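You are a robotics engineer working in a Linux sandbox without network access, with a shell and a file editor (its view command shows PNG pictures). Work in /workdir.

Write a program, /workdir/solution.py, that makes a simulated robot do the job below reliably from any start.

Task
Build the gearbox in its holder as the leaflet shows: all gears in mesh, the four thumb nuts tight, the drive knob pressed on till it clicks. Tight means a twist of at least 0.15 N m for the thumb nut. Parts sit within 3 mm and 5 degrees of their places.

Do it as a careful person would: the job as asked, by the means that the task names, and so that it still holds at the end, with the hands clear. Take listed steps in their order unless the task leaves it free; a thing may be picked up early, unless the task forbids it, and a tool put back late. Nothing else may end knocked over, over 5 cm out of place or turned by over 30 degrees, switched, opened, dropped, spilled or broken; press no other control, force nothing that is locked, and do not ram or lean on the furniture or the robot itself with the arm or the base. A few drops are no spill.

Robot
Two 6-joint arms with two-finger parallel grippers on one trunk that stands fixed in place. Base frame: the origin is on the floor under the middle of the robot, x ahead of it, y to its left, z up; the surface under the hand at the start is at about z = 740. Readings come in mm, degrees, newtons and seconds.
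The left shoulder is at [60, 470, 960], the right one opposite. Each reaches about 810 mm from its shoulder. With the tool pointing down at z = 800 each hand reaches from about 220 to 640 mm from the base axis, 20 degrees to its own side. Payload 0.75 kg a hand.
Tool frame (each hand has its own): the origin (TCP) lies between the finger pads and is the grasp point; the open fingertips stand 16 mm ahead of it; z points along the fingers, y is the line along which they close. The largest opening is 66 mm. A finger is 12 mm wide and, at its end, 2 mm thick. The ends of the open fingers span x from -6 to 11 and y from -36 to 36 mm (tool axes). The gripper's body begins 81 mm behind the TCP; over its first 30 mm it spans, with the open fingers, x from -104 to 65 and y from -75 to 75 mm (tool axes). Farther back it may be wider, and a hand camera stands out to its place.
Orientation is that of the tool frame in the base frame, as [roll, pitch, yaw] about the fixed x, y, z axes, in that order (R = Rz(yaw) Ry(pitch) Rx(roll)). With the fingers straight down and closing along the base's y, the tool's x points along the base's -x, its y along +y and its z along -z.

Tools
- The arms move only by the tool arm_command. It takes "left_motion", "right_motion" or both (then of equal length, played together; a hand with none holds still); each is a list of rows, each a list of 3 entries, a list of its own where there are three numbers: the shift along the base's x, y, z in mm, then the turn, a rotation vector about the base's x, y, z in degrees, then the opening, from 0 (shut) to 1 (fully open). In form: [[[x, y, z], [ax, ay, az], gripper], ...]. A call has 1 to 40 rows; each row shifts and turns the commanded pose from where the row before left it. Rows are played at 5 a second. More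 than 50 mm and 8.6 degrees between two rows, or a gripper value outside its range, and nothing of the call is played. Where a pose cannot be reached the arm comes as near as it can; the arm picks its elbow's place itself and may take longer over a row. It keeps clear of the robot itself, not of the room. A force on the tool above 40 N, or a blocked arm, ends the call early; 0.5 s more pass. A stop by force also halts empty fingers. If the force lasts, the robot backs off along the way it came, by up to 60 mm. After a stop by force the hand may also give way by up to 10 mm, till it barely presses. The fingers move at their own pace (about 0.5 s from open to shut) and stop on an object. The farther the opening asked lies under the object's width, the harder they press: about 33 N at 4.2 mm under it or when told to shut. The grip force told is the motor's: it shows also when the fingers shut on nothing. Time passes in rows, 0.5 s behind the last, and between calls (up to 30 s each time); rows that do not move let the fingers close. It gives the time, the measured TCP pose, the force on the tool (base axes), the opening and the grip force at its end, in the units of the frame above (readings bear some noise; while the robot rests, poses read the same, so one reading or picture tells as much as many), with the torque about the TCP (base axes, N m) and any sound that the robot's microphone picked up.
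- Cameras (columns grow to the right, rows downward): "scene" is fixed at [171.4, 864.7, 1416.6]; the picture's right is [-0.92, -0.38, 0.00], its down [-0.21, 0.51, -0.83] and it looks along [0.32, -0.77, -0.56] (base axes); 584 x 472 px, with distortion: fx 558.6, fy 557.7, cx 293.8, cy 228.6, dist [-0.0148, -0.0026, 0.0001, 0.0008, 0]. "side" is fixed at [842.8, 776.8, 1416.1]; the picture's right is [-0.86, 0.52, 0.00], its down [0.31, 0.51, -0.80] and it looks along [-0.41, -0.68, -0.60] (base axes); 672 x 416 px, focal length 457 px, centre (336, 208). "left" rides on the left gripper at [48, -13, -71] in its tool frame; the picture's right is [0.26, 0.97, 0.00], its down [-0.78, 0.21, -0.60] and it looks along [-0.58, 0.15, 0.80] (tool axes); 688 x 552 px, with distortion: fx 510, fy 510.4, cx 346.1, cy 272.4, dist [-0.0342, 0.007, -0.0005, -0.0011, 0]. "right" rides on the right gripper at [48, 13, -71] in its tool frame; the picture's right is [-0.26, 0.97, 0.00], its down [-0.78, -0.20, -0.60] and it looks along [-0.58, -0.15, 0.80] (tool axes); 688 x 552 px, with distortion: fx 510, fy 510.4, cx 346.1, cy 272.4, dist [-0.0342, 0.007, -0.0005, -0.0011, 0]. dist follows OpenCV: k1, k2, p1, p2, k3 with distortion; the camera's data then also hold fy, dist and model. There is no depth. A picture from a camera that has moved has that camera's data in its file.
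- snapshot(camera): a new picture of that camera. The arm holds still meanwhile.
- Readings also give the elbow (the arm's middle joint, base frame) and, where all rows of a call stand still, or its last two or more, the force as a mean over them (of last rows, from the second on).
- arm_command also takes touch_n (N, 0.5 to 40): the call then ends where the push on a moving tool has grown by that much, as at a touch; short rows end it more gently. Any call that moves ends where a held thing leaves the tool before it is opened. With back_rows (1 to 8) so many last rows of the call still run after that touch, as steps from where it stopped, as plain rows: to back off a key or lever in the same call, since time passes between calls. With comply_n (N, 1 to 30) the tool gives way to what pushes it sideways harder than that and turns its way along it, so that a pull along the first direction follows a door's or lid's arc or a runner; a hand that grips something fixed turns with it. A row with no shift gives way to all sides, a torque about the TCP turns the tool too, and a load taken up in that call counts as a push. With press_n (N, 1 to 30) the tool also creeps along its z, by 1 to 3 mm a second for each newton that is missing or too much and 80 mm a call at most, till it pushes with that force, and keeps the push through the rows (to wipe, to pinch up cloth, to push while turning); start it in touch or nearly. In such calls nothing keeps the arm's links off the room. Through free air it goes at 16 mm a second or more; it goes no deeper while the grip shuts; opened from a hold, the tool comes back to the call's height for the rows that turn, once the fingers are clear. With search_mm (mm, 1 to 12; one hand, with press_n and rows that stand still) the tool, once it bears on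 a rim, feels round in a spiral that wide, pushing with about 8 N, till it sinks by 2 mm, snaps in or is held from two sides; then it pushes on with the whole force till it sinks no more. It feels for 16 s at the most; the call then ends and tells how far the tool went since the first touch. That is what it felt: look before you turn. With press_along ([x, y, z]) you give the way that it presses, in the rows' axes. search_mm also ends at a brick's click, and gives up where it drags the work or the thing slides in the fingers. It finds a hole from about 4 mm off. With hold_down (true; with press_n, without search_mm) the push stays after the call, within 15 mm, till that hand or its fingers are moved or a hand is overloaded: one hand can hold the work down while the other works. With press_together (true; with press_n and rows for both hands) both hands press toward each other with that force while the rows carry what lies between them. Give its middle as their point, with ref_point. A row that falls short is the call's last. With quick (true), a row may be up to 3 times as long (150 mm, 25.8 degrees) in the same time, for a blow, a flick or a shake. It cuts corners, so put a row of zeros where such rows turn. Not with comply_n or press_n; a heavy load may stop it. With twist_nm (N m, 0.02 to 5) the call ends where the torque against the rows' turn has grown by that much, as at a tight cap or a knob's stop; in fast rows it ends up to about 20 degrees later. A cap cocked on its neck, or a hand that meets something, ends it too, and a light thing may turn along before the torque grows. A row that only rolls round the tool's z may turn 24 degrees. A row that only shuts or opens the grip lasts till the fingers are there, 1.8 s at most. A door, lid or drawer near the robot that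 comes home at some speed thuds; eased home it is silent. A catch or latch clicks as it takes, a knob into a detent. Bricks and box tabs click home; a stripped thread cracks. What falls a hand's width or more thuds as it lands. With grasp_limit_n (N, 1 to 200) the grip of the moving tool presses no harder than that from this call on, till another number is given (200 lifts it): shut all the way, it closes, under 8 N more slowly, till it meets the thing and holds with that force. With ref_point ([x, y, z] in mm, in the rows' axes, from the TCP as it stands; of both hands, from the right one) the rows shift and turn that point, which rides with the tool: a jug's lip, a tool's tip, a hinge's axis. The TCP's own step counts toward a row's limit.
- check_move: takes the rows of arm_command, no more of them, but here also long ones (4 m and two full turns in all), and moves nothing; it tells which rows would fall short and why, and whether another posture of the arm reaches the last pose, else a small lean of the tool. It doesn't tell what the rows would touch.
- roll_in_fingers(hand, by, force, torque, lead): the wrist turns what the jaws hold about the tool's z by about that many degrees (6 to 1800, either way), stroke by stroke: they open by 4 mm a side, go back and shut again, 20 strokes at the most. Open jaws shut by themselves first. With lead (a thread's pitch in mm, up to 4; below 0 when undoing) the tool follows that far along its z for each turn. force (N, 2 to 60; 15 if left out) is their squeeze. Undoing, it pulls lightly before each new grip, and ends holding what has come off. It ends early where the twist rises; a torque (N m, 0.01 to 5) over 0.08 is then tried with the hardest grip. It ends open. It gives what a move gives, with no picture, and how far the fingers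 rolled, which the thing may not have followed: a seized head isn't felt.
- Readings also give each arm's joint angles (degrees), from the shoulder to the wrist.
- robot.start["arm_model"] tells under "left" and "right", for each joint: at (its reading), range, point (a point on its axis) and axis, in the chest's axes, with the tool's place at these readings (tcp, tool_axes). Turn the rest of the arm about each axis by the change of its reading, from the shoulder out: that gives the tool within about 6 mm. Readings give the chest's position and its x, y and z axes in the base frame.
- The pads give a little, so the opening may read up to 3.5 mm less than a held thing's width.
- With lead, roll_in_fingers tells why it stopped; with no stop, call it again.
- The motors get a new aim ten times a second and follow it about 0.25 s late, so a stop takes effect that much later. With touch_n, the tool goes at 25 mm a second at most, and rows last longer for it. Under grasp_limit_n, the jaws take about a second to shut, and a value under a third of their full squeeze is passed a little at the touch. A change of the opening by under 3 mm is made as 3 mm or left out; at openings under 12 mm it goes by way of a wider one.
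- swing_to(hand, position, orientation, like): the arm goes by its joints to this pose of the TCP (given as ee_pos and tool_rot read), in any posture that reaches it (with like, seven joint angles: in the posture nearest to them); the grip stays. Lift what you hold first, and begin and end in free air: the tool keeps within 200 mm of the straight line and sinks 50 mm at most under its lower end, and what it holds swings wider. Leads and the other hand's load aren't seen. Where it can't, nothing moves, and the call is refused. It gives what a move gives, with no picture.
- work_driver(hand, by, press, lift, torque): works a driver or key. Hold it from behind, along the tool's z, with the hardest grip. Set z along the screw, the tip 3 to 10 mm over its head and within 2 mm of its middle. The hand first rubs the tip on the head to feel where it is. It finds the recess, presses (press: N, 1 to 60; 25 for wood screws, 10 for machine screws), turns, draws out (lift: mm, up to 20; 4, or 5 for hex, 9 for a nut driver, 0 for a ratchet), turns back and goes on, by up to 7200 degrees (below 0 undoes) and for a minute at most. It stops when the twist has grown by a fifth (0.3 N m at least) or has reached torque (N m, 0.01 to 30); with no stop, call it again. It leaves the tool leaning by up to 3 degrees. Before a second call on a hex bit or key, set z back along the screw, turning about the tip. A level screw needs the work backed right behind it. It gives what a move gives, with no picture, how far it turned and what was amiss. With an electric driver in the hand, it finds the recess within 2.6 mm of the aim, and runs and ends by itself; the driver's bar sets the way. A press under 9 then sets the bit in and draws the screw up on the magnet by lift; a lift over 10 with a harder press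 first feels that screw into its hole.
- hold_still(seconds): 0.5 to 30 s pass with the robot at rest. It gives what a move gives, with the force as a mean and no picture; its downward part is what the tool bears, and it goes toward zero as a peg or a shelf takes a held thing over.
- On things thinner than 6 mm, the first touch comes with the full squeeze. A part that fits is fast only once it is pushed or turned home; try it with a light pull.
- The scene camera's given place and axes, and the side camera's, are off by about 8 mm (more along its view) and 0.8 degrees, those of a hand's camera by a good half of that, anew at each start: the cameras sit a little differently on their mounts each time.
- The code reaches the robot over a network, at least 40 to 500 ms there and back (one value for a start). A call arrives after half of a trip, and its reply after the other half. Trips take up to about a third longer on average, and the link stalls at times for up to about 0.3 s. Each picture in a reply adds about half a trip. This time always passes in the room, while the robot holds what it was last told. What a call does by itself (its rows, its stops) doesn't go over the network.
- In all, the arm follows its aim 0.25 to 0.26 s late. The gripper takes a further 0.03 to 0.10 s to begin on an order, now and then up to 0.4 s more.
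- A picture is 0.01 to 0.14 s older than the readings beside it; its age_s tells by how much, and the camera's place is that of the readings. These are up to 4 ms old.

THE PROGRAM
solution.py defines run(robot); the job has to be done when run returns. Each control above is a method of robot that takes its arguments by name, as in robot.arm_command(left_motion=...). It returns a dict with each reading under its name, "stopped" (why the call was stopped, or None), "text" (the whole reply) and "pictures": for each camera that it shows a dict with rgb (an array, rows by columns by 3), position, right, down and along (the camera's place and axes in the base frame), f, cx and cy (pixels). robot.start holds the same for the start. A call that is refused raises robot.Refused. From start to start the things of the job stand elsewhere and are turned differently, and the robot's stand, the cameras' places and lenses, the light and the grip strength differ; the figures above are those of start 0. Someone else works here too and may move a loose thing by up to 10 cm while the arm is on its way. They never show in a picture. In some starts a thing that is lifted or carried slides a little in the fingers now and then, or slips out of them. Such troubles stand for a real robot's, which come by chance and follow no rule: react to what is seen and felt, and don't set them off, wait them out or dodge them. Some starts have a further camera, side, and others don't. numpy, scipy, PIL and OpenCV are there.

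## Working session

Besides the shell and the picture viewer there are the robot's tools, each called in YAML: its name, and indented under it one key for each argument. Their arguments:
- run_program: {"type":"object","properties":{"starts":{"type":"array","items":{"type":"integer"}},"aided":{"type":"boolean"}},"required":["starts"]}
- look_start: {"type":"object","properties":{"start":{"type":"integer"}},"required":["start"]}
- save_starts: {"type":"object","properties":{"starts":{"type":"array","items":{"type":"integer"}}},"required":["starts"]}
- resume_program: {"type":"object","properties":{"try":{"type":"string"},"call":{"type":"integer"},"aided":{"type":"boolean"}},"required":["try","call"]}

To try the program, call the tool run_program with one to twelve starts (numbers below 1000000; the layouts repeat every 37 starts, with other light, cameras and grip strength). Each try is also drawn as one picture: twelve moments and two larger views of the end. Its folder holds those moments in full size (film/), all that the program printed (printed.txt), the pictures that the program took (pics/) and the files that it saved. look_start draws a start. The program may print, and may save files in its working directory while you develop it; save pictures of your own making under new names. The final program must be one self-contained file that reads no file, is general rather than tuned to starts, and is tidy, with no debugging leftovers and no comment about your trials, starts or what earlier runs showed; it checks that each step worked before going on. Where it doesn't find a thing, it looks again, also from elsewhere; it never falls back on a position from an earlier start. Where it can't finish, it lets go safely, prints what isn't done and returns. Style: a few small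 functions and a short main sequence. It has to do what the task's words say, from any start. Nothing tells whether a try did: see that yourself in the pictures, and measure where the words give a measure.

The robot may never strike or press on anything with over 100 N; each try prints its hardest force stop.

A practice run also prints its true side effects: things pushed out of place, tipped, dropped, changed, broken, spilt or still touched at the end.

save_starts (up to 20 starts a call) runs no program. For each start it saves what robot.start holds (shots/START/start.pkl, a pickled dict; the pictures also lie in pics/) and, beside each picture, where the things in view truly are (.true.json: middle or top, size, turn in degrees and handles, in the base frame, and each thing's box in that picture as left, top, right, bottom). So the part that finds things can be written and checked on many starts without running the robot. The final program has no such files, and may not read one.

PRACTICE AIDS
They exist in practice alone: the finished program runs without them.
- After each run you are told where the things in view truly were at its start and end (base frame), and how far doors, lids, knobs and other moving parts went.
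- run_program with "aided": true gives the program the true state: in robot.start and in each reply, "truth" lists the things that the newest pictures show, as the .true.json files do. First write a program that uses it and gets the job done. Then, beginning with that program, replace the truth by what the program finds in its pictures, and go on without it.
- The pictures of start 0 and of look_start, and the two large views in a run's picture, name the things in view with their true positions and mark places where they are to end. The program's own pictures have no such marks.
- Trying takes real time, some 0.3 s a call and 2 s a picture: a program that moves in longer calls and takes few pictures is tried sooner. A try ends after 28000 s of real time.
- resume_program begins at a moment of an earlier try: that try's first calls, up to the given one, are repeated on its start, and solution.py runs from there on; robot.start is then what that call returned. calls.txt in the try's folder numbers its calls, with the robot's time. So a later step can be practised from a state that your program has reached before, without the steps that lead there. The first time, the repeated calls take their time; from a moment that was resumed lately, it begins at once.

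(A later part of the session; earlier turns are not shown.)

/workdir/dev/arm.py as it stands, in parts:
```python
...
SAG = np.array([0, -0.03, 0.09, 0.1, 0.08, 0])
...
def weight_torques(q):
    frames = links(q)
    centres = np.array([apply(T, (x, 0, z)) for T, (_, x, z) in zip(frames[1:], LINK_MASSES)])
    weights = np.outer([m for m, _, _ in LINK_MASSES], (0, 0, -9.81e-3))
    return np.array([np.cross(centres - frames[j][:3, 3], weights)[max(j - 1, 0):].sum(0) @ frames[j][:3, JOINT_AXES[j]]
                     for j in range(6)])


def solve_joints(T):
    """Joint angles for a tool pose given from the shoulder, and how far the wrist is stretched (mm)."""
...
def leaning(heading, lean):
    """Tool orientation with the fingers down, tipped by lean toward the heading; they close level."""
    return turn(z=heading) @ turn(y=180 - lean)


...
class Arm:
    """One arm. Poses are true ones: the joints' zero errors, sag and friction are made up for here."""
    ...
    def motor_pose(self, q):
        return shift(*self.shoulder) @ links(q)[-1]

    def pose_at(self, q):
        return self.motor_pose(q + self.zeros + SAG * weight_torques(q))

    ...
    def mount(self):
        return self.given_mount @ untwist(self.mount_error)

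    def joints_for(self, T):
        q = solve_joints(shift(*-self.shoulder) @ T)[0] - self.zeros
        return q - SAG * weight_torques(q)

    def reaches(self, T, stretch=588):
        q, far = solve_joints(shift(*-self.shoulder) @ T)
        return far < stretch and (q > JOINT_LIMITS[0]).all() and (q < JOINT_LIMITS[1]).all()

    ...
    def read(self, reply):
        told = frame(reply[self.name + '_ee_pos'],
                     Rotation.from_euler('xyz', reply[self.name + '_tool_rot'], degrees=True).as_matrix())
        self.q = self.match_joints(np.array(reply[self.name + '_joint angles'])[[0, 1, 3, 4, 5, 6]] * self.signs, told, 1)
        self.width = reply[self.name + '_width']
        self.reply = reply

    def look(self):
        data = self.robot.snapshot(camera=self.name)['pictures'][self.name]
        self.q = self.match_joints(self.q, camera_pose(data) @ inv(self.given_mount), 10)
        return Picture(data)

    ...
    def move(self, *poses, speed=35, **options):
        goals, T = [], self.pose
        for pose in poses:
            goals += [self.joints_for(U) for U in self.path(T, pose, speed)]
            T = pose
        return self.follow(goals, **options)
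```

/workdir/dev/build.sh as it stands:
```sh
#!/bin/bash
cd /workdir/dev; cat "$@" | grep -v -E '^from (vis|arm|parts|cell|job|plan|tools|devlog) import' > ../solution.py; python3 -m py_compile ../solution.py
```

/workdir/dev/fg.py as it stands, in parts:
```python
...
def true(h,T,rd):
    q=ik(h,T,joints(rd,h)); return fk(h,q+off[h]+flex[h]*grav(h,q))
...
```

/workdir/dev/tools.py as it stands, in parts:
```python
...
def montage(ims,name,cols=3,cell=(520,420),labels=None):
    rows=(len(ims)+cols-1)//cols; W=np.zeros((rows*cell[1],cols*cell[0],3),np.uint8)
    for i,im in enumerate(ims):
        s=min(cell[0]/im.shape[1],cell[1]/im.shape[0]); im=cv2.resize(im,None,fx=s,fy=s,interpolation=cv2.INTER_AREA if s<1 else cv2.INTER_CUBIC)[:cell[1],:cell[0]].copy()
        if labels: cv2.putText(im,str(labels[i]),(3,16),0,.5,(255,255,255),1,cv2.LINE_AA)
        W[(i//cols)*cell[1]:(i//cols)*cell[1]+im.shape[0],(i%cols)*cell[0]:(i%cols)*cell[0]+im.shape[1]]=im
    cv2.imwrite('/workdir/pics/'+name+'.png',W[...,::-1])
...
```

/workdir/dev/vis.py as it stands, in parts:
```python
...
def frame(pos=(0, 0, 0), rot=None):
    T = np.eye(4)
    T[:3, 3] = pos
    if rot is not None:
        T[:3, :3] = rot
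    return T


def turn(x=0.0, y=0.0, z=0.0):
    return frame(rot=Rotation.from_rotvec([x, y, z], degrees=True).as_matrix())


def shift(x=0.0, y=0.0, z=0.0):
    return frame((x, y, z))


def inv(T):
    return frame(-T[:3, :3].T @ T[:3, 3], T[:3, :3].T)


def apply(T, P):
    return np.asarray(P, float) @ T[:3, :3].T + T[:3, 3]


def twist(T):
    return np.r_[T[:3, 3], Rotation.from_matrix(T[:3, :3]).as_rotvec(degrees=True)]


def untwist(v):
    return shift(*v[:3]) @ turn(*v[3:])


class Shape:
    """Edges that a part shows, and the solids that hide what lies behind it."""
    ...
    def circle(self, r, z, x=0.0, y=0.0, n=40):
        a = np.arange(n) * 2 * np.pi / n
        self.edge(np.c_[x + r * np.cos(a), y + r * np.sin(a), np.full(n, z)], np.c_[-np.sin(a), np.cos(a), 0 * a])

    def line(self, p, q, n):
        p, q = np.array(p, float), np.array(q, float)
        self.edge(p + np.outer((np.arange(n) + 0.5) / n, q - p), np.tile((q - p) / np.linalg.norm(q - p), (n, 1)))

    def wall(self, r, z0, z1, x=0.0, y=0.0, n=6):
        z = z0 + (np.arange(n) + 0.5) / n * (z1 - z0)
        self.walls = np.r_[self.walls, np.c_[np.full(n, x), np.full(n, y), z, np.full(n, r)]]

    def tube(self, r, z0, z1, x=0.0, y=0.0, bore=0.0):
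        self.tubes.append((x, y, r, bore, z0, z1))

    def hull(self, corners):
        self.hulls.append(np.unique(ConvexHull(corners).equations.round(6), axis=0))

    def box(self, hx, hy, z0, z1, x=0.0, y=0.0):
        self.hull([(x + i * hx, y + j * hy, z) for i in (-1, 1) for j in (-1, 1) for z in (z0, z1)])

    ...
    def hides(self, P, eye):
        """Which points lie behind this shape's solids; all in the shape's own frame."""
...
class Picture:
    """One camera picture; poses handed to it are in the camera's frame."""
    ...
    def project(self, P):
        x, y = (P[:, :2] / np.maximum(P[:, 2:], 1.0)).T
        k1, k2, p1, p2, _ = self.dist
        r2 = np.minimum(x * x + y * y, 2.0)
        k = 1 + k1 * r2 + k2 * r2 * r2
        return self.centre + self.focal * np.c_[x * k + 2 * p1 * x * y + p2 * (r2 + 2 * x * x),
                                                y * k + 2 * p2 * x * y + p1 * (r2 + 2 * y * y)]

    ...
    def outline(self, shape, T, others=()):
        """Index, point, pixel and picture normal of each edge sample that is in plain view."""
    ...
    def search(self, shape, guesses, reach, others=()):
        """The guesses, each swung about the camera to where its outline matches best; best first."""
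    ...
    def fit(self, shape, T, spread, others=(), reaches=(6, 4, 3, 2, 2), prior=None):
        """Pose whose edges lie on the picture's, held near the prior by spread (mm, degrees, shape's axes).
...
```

View /workdir/start0/pics/000_scene.png

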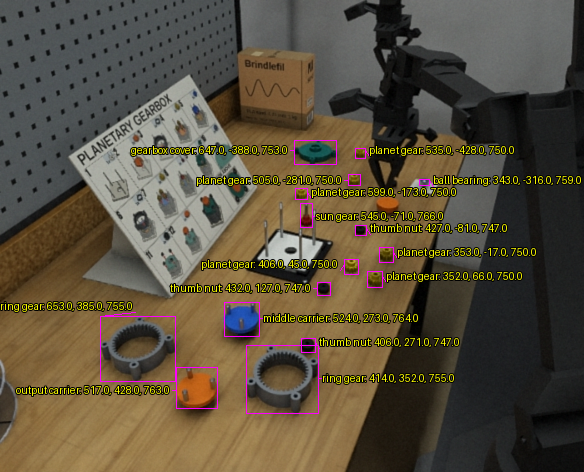

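View /workdir/start0/pics/000_side.png

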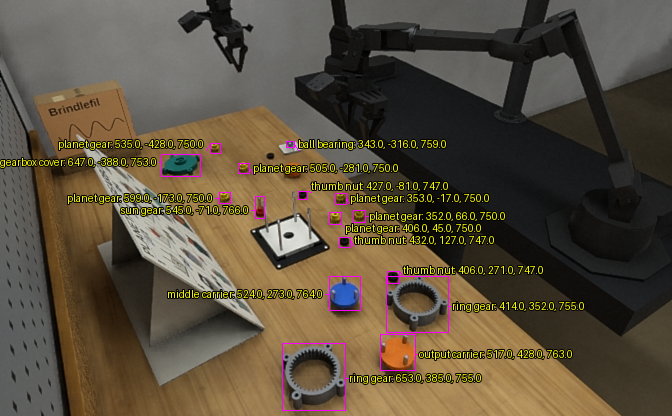

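```bash
cd /workdir; ls -la pics runs; python3 -c "
import pickle
L=pickle.load(open('runs/005_start6/log.pkl','rb'))
for i,l in enumerate(L): print(i,l['tag'],l['cam'])
print(L[0]['truth'][:3])
"; cat exp3.py | head -60; cat lib0.py
```

```text
pics:
total 14556
drwxr-xr-x 2 agent agent    4096 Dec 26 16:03 .
drwxr-xr-x 8 agent agent    4096 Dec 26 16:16 ..
-rw-r--r-- 1 agent agent 1453153 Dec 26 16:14 a.png
-rw-r--r-- 1 agent agent 2295171 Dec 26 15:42 m1.png
-rw-r--r-- 1 agent agent 1092448 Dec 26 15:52 m2.png
-rw-r--r-- 1 agent agent 1591505 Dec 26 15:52 m3.png
-rw-r--r-- 1 agent agent 2125379 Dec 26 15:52 m4.png
-rw-r--r-- 1 agent agent 1301137 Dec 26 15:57 m5.png
-rw-r--r-- 1 agent agent 2187173 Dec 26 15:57 m6.png
-rw-r--r-- 1 agent agent 1709691 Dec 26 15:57 m7.png
-rw-r--r-- 1 agent agent 1129052 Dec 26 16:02 m8.png

runs:
total 52
drwxr-xr-x 13 agent agent 4096 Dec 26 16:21 .
drwxr-xr-x  8 agent agent 4096 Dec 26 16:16 ..
drwxr-xr-x  3 agent agent 4096 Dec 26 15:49 003_start6
drwxr-xr-x  4 agent agent 4096 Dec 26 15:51 004_start6
drwxr-xr-x  4 agent agent 4096 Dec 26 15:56 005_start6
drwxr-xr-x  4 agent agent 4096 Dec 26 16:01 006_start12
drwxr-xr-x  4 agent agent 4096 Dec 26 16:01 006_start27
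drwxr-xr-x  4 agent agent 4096 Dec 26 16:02 006_start4
drwxr-xr-x  4 agent agent 4096 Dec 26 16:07 007_start12
drwxr-xr-x  4 agent agent 4096 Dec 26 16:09 007_start4
drwxr-xr-x  4 agent agent 4096 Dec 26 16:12 008_start4
drwxr-xr-x  4 agent agent 4096 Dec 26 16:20 009_start12
drwxr-xr-x  4 agent agent 4096 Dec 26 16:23 010_start12
0  left
1 leaf right
2 leaf right
3 middle right
4 middle right
5 middle right
6 planet right
7 planet right
8 planet right
9 cover right
10 cover right
11 cover right
12 knob right
13 knob right
14 knob right
15 bearing right
16 bearing right
17 bearing right
18 output left
19 output left
20 output left
21 ring left
22 ring left
23 ring left
24 sun left
25 sun left
26 sun left
27 nut left
28 nut left
29 nut left
[{'name': 'output carrier', 'centre': [396.0, 133.0, 763.0], 'size': [58.0, 58.0, 46.0], 'yaw': 60.0, 'tilt': 0, 'foot_top_z': [740.0, 786.0]}, {'name': 'middle carrier', 'centre': [562.0, -127.0, 764.0], 'size': [58.0, 58.0, 49.0], 'yaw': -45.0, 'tilt': 0, 'foot_top_z': [740.0, 789.0]}, {'name': 'sun gear', 'centre': [543.0, 192.0, 766.0], 'size': [27.0, 27.0, 52.0], 'yaw': -41.0, 'tilt': 0, 'foot_top_z': [740.0, 792.0]}]
def run(robot):
    r=R(robot); t0=time.time(); r.quiet=True
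    import json
    H=np.array(HOLD[tuple(robot.start['left_ee_pos'])]+[790.])
    park={'left':[330,430,1000],'right':[330,-430,1000]}
    for h in SH: r.go(h,park[h],ori(0,0),step=45)
    rng=np.random.default_rng(1)
    for h in SH:
        for pit,d,dy,ro in [(-15,260,0,0),(0,240,-30,0),(0,240,30,0),(15,220,0,25),(15,220,0,-25),(30,230,-30,0),(30,230,30,0),(35,190,0,0),(20,300,0,0),(0,330,0,60),(0,330,0,-60)]:
            Q=ori(azim(h,H)+dy,pit,ro); p=look(h,H,d,Q)
            p[2]=max(p[2],890)
            while reach(h,p,Q)>590: p[:2]-=(p-SH[h])[:2]*0.01
            r.go(h,p,Q,step=45); r.snap(h,'holder'); r.log[-1]['cmd']=(p,Q.as_matrix())
        if h=='left':
            Q=ori(azim(h,H),22); p=look(h,H,200,Q); p[2]=890
            while reach(h,p,Q)>575: p[:2]-=(p-SH[h])[:2]*0.01
            r.go(h,p,Q)
            t=Q.apply([0,1,0])
            for dd,rv in [(t*5,0),(t*5,0),(t*-3,0),(t*-3,0),(t*-3,0),(t*-3,0),(t*-3,0),(t*10,0),([0,0,15],0),([0,0,-15],0),([0,0,0],5),([0,0,0],-2),([0,0,0],-2),([0,0,0],-2),([0,0,0],-2)]:
                p=p+dd; Q=Rot.from_euler('z',rv,degrees=True)*Q
                r.go(h,p,Q); r.snap(h,'small'); r.log[-1]['cmd']=(p,Q.as_matrix())
        r.go(h,park[h],ori(0,0),step=45)
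    print('real',time.time()-t0,r.last['time'])
    pickle.dump(r.log,open('log.pkl','wb'))
import numpy as np, pickle, time
from scipy.spatial.transform import Rotation as Rot
SH={'left':np.array([60,470,960.]),'right':np.array([60,-470,960.])}
def pose(r,h):
    return np.array(r[h+'_ee_pos'],float), Rot.from_euler('xyz',r[h+'_tool_rot'],degrees=True)
DOWN=Rot.from_euler('xyz',[180,0,180],degrees=True)
def ori(yaw=0,pitch=0,roll=0):
    return Rot.from_euler('z',yaw,degrees=True)*Rot.from_euler('y',-pitch,degrees=True)*DOWN*Rot.from_euler('z',roll,degrees=True)
def azim(h,p):
    d=np.array(p)-SH[h]; return np.degrees(np.arctan2(d[1],d[0]))
def reach(h,p,R): return np.linalg.norm(np.array(p)-200*R.apply([0,0,1])-SH[h])
CAM={'left':(np.array([48,-13,-71.]),np.array([-.58,.15,.8])),'right':(np.array([48,13,-71.]),np.array([-.58,-.15,.8]))}
def look(h,X,dist,R,off=(0,0,0)):
    c,a=CAM[h]; return np.array(X)-R.apply(c+dist*a+np.array(off))
class R:
    def __init__(s,robot):
        s.robot=robot; s.last=robot.start; s.g={'left':1,'right':1}; s.log=[]
        s.cmd={h:pose(s.last,h) for h in SH}; s.quiet=False
    def go(s,h,p,Rt,g=None,step=30,**kw):
        if g is not None: s.g[h]=g
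        p0,R0=s.cmd[h]
        d=np.array(p)-p0; rv=(Rt*R0.inv()).as_rotvec(degrees=True)
        n=int(max(1,np.ceil(np.linalg.norm(d)/step),np.ceil(np.linalg.norm(rv)/7)))
        rows=[[list(d/n),list(rv/n),s.g[h]] for i in range(n)]
        t=time.time()
        s.last=s.robot.arm_command(**{h+'_motion':rows},**kw)
        s.cmd[h]=(np.array(p,float),Rt)
        p1,R1=pose(s.last,h)
        if not s.quiet: print(h,'go',np.round(p,1),'r%.0f'%reach(h,p,Rt),'->',np.round(p1-p,1),np.round((R1*Rt.inv()).as_rotvec(degrees=True),1),s.last['stopped'],s.last[h+'_contact_force'],s.last['time'],'%.2f'%(time.time()-t))
        return s.last
    def snap(s,c,tag=''):
        r=s.robot.snapshot(camera=c); s.log.append(dict(tag=tag,cam=c,pic=r['pictures'][c],rd={k:v for k,v in s.last.items() if k not in('pictures','text')},truth=r.get('truth'))); return r
```

```bash
cd /workdir/dev; cat > v1.py <<'E'
from tools import *
L=pickle.load(open('../runs/005_start6/log.pkl','rb'))
montage([np.clip(L[i]['pic']['rgb'][::-1,::-1]*1.3,0,255).astype(np.uint8) for i in (1,2)],'a',2,(900,720))
montage([np.clip(L[i]['pic']['rgb'][::-1,::-1]*1.3,0,255).astype(np.uint8) for i in range(3,30,3)],'b',3,(600,480))
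E
python3 v1.py
```

```text
(no output)
```

View /workdir/pics/a.png

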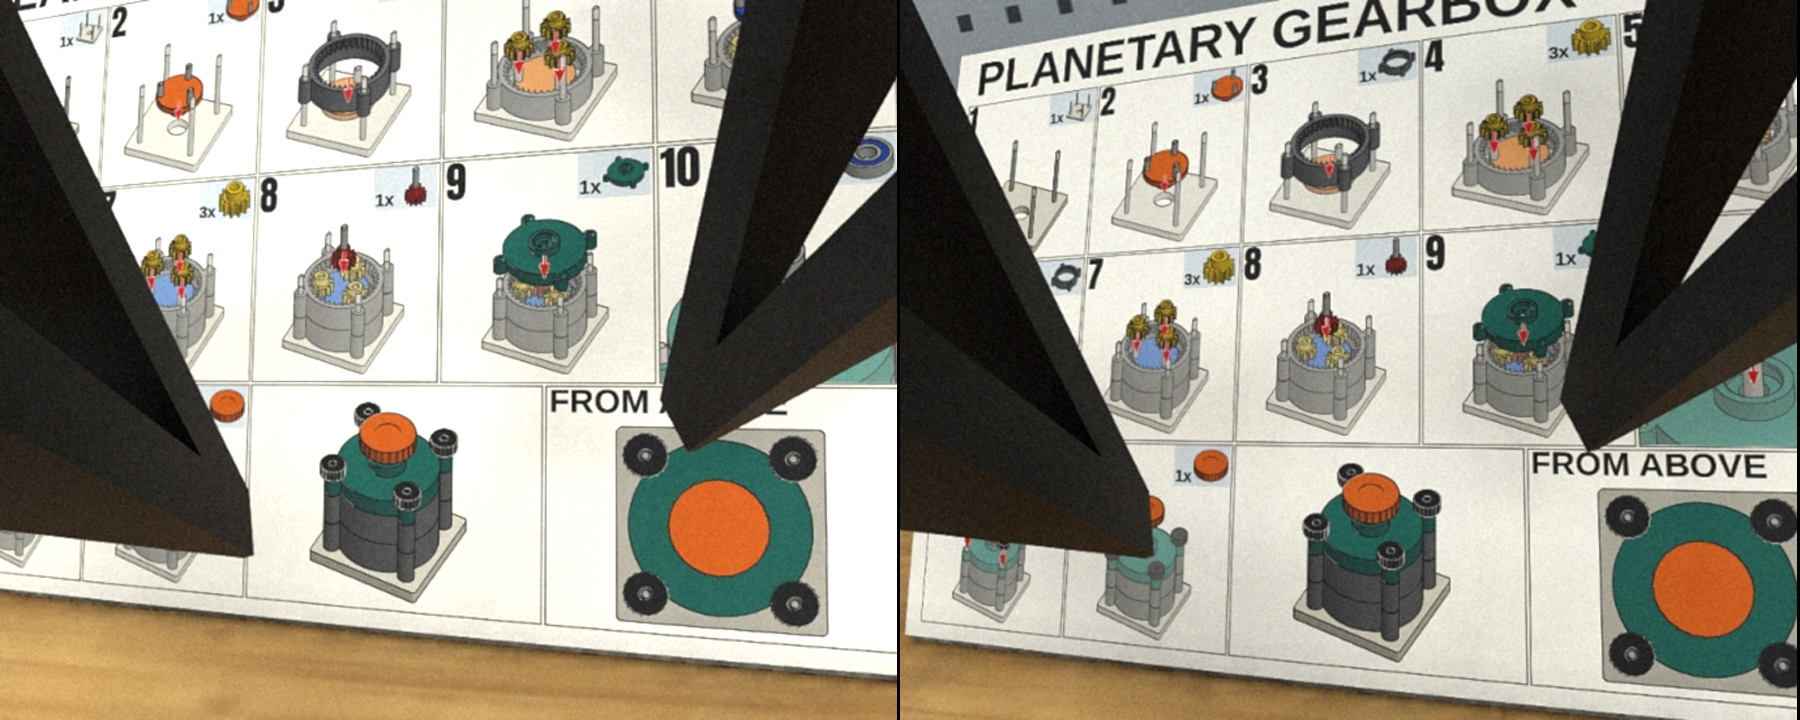

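View /workdir/pics/b.png

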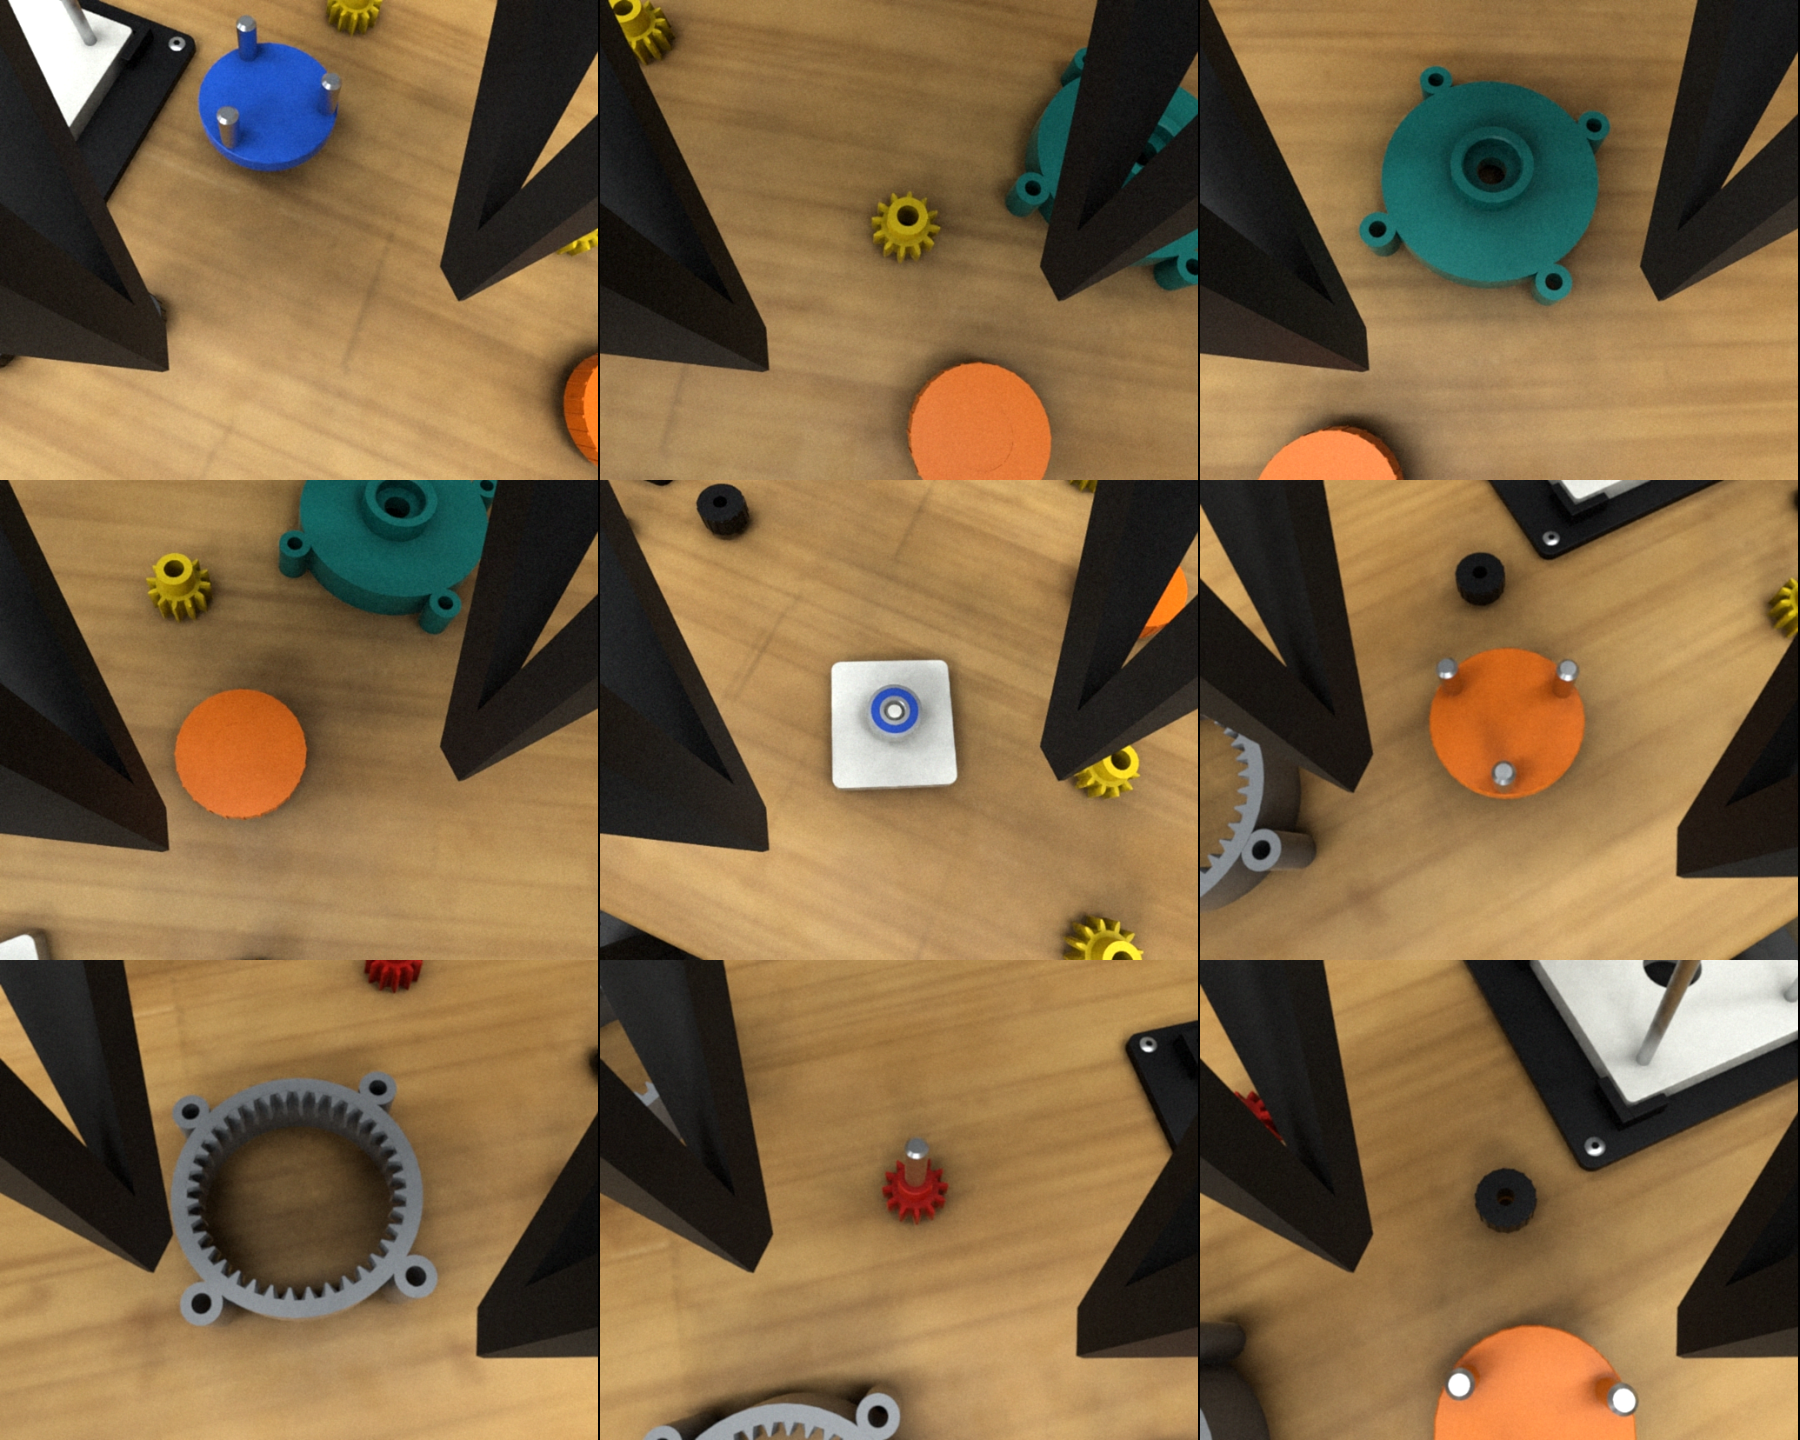

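```bash
cd /workdir/dev; python3 -c "
import pickle; print(pickle.load(open('base.pkl','rb'))[0])"
cat > c1.py <<'E'
from tools import *
from arm import *
import json,glob
def fingers(w):
    m=Shape()
    for s in(-1,1):
        P=lambda x,y,z:(x,s*(w/2+y),z)
        m.hull([P(x,y,16.3) for x in(-1,8.4) for y in (-.1,1.5)]+[P(x,y,-35) for x in(-35,22) for y in (5,27)]+[P(x,y,-70) for x in(-35,22) for y in (5,27)])
    return m
class Rb: start=pickle.load(open('../shots/0/start.pkl','rb'))
A=[Arm(Rb,h) for h in('left','right')]
pic=Picture(Rb.start['pictures']['left'])
X,Y=np.meshgrid(np.arange(100,850,10),np.arange(-750,750,10),indexing='ij'); P=np.c_[X.ravel(),Y.ravel(),np.full(X.size,750.)]
pts=[]
for i in range(37):
    for f in glob.glob(f'../shots/{i}/pics/*.true.json')+glob.glob(f'../shots/{i}/*.true.json'):
        d=json.load(open(f)); d=d if isinstance(d,list) else d.get('things',d)
        pts+=[t['centre'] for t in d if 'centre' in t]
pts=np.array(pts); print(len(pts))
ims=[]
for w in(66,0):
    n=np.zeros(len(P))
    for a,s in zip(A,(1,-1)):
        for b,r,lean in[(40,230,-30),(10,260,-30),(-25,260,-30),(-60,280,-30),(-65,400,-22),(-45,440,-10),(-20,440,-10),(10,440,-10)]:
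            T=shift(*a.shoulder[:2],1010)@turn(z=s*b)@shift(r)@leaning(0,lean)
            if w: print(a.reaches(T),a.joints_for(T).round(),T[:3,3].round())
            C=apply(inv(T@a.mount),P); uv=pic.project(C)
            ok=(C[:,2]>0)&(uv>25).all(1)&(uv<pic.size-25).all(1)&(np.linalg.norm(C,axis=1)<520)
            ok&=~fingers(w).hides(apply(inv(T),P),a.mount[:3,3]); n+=ok
    im=cv2.applyColorMap((n.reshape(X.shape)*45).clip(0,255).astype(np.uint8),cv2.COLORMAP_VIRIDIS)[...,::-1]
    im=cv2.resize(im,None,fx=6,fy=6,interpolation=0)
    for x,y,_ in pts: cv2.circle(im,(int((y+750)*.6),int((x-100)*.6)),1,(255,0,0),-1)
    ims.append(im)
montage(ims,'a',2,(900,450))
E
python3 c1.py
```

```text
{'px': np.float64(50.13832759005273), 'py': np.float64(50.094811335552215), 's': 35.355, 'rs': np.float64(2.9054771538682376), 'zs': np.float64(84.18292321218826), 'hole': np.float64(12.286495254504564), 'hx': np.float64(64.84450012209916), 'hy': np.float64(74.92946005959838), 'zh': np.float64(-10.055745226129943), 'sx': np.float64(57.06791440629942), 'sy': np.float64(67.08691790331866), 'rsc': np.float64(3.960764857855449), 'rt': np.float64(1.8800927920004091)}
2368
True [ 40.  -3. 109.  -0. 105.  -0.] [ 236.  618. 1010.]
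True [ 10.   2. 102.  -0. 106.  -0.] [ 316.  515. 1010.]
True [-25.   2. 102.  -0. 106.   0.] [ 296.  360. 1010.]
True [-60.   6.  98.   0. 107.   0.] [ 200.  227. 1010.]
True [-65.  24.  69.   0. 109.   0.] [ 229.  107. 1010.]
True [-45.  24.  67.   0.  99.  -0.] [ 371.  159. 1010.]
True [-20.  24.  67.  -0.  99.  -0.] [ 473.  319. 1010.]
True [10. 24. 67. -0. 99. -0.] [ 493.  546. 1010.]
True [-40.  -3. 109.   0. 105.   0.] [ 236. -618. 1010.]
True [-10.   2. 102.   0. 106.   0.] [ 316. -515. 1010.]
True [ 25.   2. 102.   0. 106.  -0.] [ 296. -360. 1010.]
True [ 60.   6.  98.  -0. 107.  -0.] [ 200. -228. 1010.]
True [ 65.  24.  69.  -0. 109.  -0.] [ 229. -108. 1010.]
True [45. 24. 67. -0. 99.  0.] [ 371. -159. 1010.]
True [20. 24. 67.  0. 99.  0.] [ 473. -320. 1010.]
True [-10.  24.  67.   0.  99.   0.] [ 493. -547. 1010.]
```

View /workdir/pics/a.png

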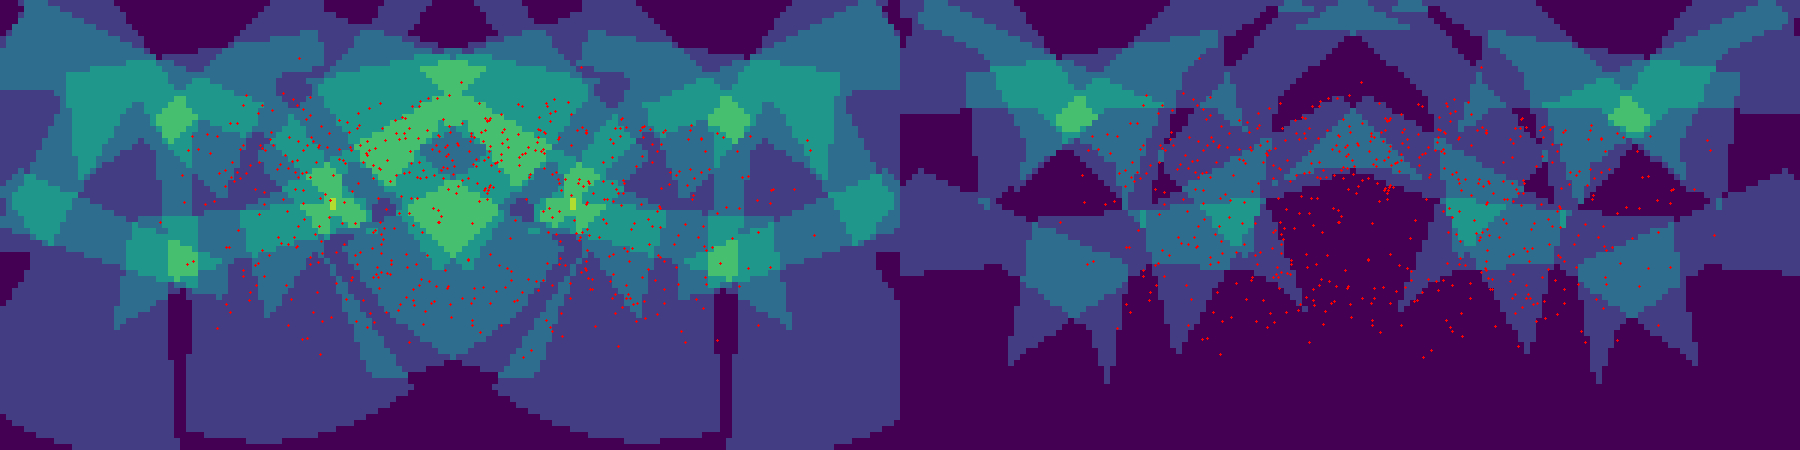

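```bash
cd /workdir/dev; cat > parts.py <<'E'
from vis import *

TABLE, PLATE = 740.0, 753.0
STUDS = 35.355 * np.array([(1, 1), (-1, 1), (-1, -1), (1, -1)])
STUD_TOP = 84.2


def holder_shape():
    """The base plate with its studs in the holder, from the middle of the plate's top."""
    m = Shape()
    for s in (-1, 1):
        m.line((50.1 * s, -45, 0), (50.1 * s, 45, 0), 30)
        m.line((-45, 50.1 * s, 0), (45, 50.1 * s, 0), 30)
        m.line((64.9 * s, -68, -10), (64.9 * s, 68, -10), 20)
        m.line((-58, 74.9 * s, -10), (58, 74.9 * s, -10), 20)
    for x, y in STUDS:
        m.wall(2.9, 2, STUD_TOP - 4, x, y, 20)
        m.tube(2.9, 0, STUD_TOP - 3, x, y)
        m.circle(1.9, STUD_TOP, x, y, 12)
        m.circle(2.9, 0, x, y, 12)
        m.circle(3.95, -9.55, 57.07 * np.sign(x), 67.08 * np.sign(y), 12)
    m.circle(12.3, 0)
    m.box(50.1, 50.1, -10, 0)
    m.box(64.9, 74.9, -13, -10)
    return m


def finger_corners(width, side):
    """Corners of one finger in the tool's frame."""
    levels = ((16.3, -1, 8.4, -0.1, 1.5), (-35, -35, 20, 5.2, 26), (-70, -35, 25, 5.2, 28))
    return np.array([(x, side * (width / 2 + y), z) for z, *span in levels for x in span[:2] for y in span[2:]])


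def fingers_shape(width):
    m = Shape()
    for side in (-1, 1):
        m.hull(finger_corners(width, side))
    return m


HOLDER = holder_shape()
E
cat > cell.py <<'E'
from arm import *
from parts import *

ZERO_SPREAD = np.array([2, 1.5, 1.5, 4, 3, 3])
MOUNT_SPREAD = np.array([3, 3, 3, 0.35, 0.35, 0.35])
SWEEP = ((15, 260, -30), (12, 440, -10), (-8, 440, -10), (-15, 260, -30), (-28, 440, -10),
         (-42, 270, -30), (-48, 440, -12), (-66, 400, -22), (-68, 270, -30))
HOLDER_VIEWS = ((0, 0, 0, 280), (-15, 0, 0, 260), (0, -30, 0, 240), (15, 0, -30, 220), (30, -30, 0, 230),
                (32, 0, 0, 200), (30, 30, 0, 230), (15, 0, 30, 220), (0, 30, 0, 240), (0, 0, 60, 320), (0, 0, -60, 320))


class Unfinished(Exception):
    pass


class View(Picture):
    """A hand camera's picture, with the posture in which it was taken."""

    def __init__(self, arm):
        super().__init__(arm.look())
        self.arm, self.q = arm, arm.q
        self.fingers = (fingers_shape(arm.width), inv(arm.mount))

    @property
    def camera(self):
        return self.arm.pose_at(self.q) @ self.arm.mount

    def on_level(self, uv, z):
        """Where the rays through these pixels meet the level z."""
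        C = self.camera
        rays = self.rays(uv) @ C[:3, :3].T
        return C[:3, 3] + rays * (z - C[2, 3]) / np.minimum(rays[:, 2:], -0.05)


def blobs(mask, least=30):
    count, labels, stats, _ = cv2.connectedComponentsWithStats(mask.astype(np.uint8))
    return [np.argwhere(labels == k)[:, ::-1] for k in range(1, count) if stats[k, cv2.CC_STAT_AREA] >= least]


class Cell:
    """The two arms and what is known of the table."""

    def __init__(self, robot):
        self.arms = [Arm(robot, 'left'), Arm(robot, 'right')]
        self.holder, self.sightings = None, []

    def park(self, arm):
        arm.move(shift(z=max(0, 960 - arm.pose[2, 3])) @ arm.pose, shift(*arm.shoulder[:2], 1010) @ shift(270) @ leaning(0, 0))

    def sweep(self, arm, swing=0):
        """Pictures of this arm's half of the table."""
        views, side = [], np.sign(arm.shoulder[1])
        for bearing, reach, lean in SWEEP:
            arm.move(shift(*arm.shoulder[:2], 1010) @ turn(z=side * bearing + swing) @ shift(reach) @ leaning(0, lean), opening=66)
            views.append(View(arm))
        self.park(arm)
        return views

    def spot_holder(self, views):
        """The holder's pose as the best of these pictures shows it, or None."""
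        best, pose = 0.0, None
        for view in views:
            red, blue = view.smooth[..., 0], view.smooth[..., 2]
            for pixels in blobs((blue > 0.7 * red) & (blue > 1.6 * np.median(blue)), 1500):
                (x, y), size, yaw = cv2.minAreaRect(view.on_level(pixels[::7], PLATE)[:, :2].astype(np.float32))
                if 70 < min(size) and max(size) < 150:
                    guesses = [inv(view.camera) @ shift(x, y, PLATE + z) @ turn(z=yaw + a + b)
                               for z in (-20, 0, 20) for a in (0, 90) for b in (-5, 0, 5)]
                    T, share = self.fit_holder(view, guesses, 30)[:2]
                    merit = share ** 2 * len(view.outline(HOLDER, T, [view.fingers])[0])
                    if share > 0.6 and merit > best:
                        best, pose = merit, view.camera @ T
        return pose

    def fit_holder(self, view, guesses, reach):
        fits = [view.fit(HOLDER, T, (20, 20, 20, 5, 5, 5), [view.fingers], (10, 8, 6, 4, 3, 2, 2))
                for _, T in view.search(HOLDER, guesses, reach, [view.fingers])[:3]]
        return max(fits, key=lambda fit: fit[1], default=(np.eye(4), 0.0, None))

    def view_pose(self, arm, point, lean, swing, roll, distance, floor):
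        """Tool pose from which the camera looks at the point, as near as the arm gets."""
        R = leaning(arm.bearing(point) + swing, lean) @ turn(z=roll)
        T = shift(*(point - apply(R @ arm.mount, (0, 0, distance)))) @ R
        T[2, 3] = max(T[2, 3], floor)
        for _ in range(60):
            if solve_joints(shift(*-arm.shoulder) @ T)[1] > 585:
                T[:2, 3] -= 0.01 * (T[:2, 3] - arm.shoulder[:2])
        return T

    def calibrate(self, arm):
        """Look at the holder from many sides, and learn the arm's errors from what is seen."""
        seen = 0
        for lean, swing, roll, distance in HOLDER_VIEWS:
            arm.move(self.view_pose(arm, apply(self.holder, (0, 0, 35)), lean, swing, roll, distance, PLATE + 145))
            view = View(arm)
            guesses = [inv(view.camera) @ self.holder @ shift(z=z) @ turn(z=a)
                       for z in ((-20, -10, 0, 10, 20) if seen < 4 else (0,)) for a in ((-6, -3, 0, 3, 6) if seen < 4 else (0,))]
            T, share, info = self.fit_holder(view, guesses, 110 if seen < 4 else 30)
            if share > 0.62:
                seen += 1
                self.add_sighting(view, T, info)
                self.adjust()
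        self.park(arm)
        return seen >= 7

    def add_sighting(self, view, T, info):
        spread = np.linalg.inv(info) + np.diag(np.square([0.2, 0.2, 0.2, 0.05, 0.05, 0.05]))
        self.sightings.append((view.arm, view.q + SAG * weight_torques(view.q), T, np.linalg.cholesky(np.linalg.inv(spread)).T))

    def adjust(self):
        """Joint zeros, camera mounts and the holder's place that agree best with all sightings."""
        def misses(x):
            holder = shift(*x[:3]) @ turn(z=x[3])
            own = {arm: (v[:6], arm.given_mount @ untwist(v[6:])) for arm, v in zip(self.arms, x[4:].reshape(2, 12))}
            return np.array([W @ twist(inv(arm.motor_pose(q + own[arm][0]) @ own[arm][1] @ T) @ holder)
                             for arm, q, T, W in self.sightings])

        x = np.concatenate([twist(self.holder)[[0, 1, 2, 5]]] + [np.r_[arm.zeros, arm.mount_error] for arm in self.arms])
        prior = np.r_[x[:2], PLATE, x[3], np.zeros(24)]
        hold = np.diag(1 / np.square(np.r_[100, 100, 1, 20, np.tile(np.r_[ZERO_SPREAD, MOUNT_SPREAD], 2)]))
        for _ in range(2):
            miss = misses(x)
            J = np.stack([(misses(x + 1e-3 * e) - miss) / 1e-3 for e in np.eye(len(x))], 2)
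            weight = np.ones(len(miss))
            for _ in range(8):
                step = np.linalg.solve(np.einsum('n,nij,nik->jk', weight, J, J) + hold,
                                       hold @ (prior - x) - np.einsum('n,nij,ni->j', weight, J, miss))
                weight = 1 / (1 + ((miss + J @ step) ** 2).sum(1) / 25)
            x = x + step
        self.holder = shift(*x[:3]) @ turn(z=x[3])
        for arm, v in zip(self.arms, x[4:].reshape(2, 12)):
            arm.zeros, arm.mount_error = v[:6], v[6:]
        return misses(x)
E
python3 - <<'E'
import re
s=open('/workdir/dev/arm.py').read()
s=s.replace("        return Picture(data)","        return data")
open('/workdir/dev/arm.py','w').write(s)
E
cat > devlog.py <<'E'
import pickle, time
LOG = []
_look = Arm.look
def _logged(self):
    d = _look(self)
    LOG.append(dict(tag=TAG[0], cam=self.name, pic=d, q=self.q.copy(), width=self.width, time=self.reply.get('time')))
    return d
TAG = ['']
Arm.look = _logged
np.set_printoptions(suppress=True, precision=2, linewidth=170)
def dump(c, **more):
    pickle.dump(dict(log=LOG, holder=c.holder, cal={a.name: (a.zeros, a.mount_error) for a in c.arms}, **more), open('log.pkl', 'wb'))
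E
cat > exp8.py <<'E'
def run(robot):
    c=Cell(robot)
    try:
        for a in c.arms: c.park(a)
        TAG[0]='sweep'
        views=[v for a in c.arms for v in c.sweep(a)]
        c.holder=c.spot_holder(views); c.holder=shift(*c.holder[:3,3])@turn(z=twist(c.holder)[5]); print(twist(c.holder))
        TAG[0]='holder'
        for a in c.arms: print(c.calibrate(a), len(c.sightings), twist(c.holder), a.reply['time'])
        print(np.linalg.norm(c.adjust(),axis=1))
        for a in c.arms: print(a.zeros,a.mount_error)
        truth={}
        for t in robot.start['truth']+c.arms[0].reply['truth']: truth[(t['name'],tuple(t['centre']))]=t
        done=set()
        for (name,p),t in sorted(truth.items(),key=lambda k:np.hypot(k[0][1][0]-60,abs(k[0][1][1])-470)):
            if name in done: continue
            done.add(name); p=np.array(p); a=c.arms[int(p[1]<0)]; TAG[0]=name
            for lean,swing,roll,d in [(-25,0,0,150),(0,-35,0,140),(0,35,0,140),(30,-30,0,190),(35,20,0,220)]:
                T=c.view_pose(a,p,lean,swing,roll,d,max(t['foot_top_z'][1]+32,815))
                if np.linalg.norm(T[:2,3]-c.holder[:2,3])<170 : T[2,3]=max(T[2,3],875)
                if not a.reaches(T) or T[0,3]>640: continue
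                a.move(shift(z=max(0,890-a.pose[2,3]))@a.pose,shift(z=max(0,890-T[2,3]))@T,T); a.look(); LOG[-1]['truth']=t
            c.park(a)
    finally: dump(c,truth=robot.start['truth'])
E
./build.sh vis.py arm.py parts.py cell.py devlog.py exp8.py
```

```text
(no output)
```

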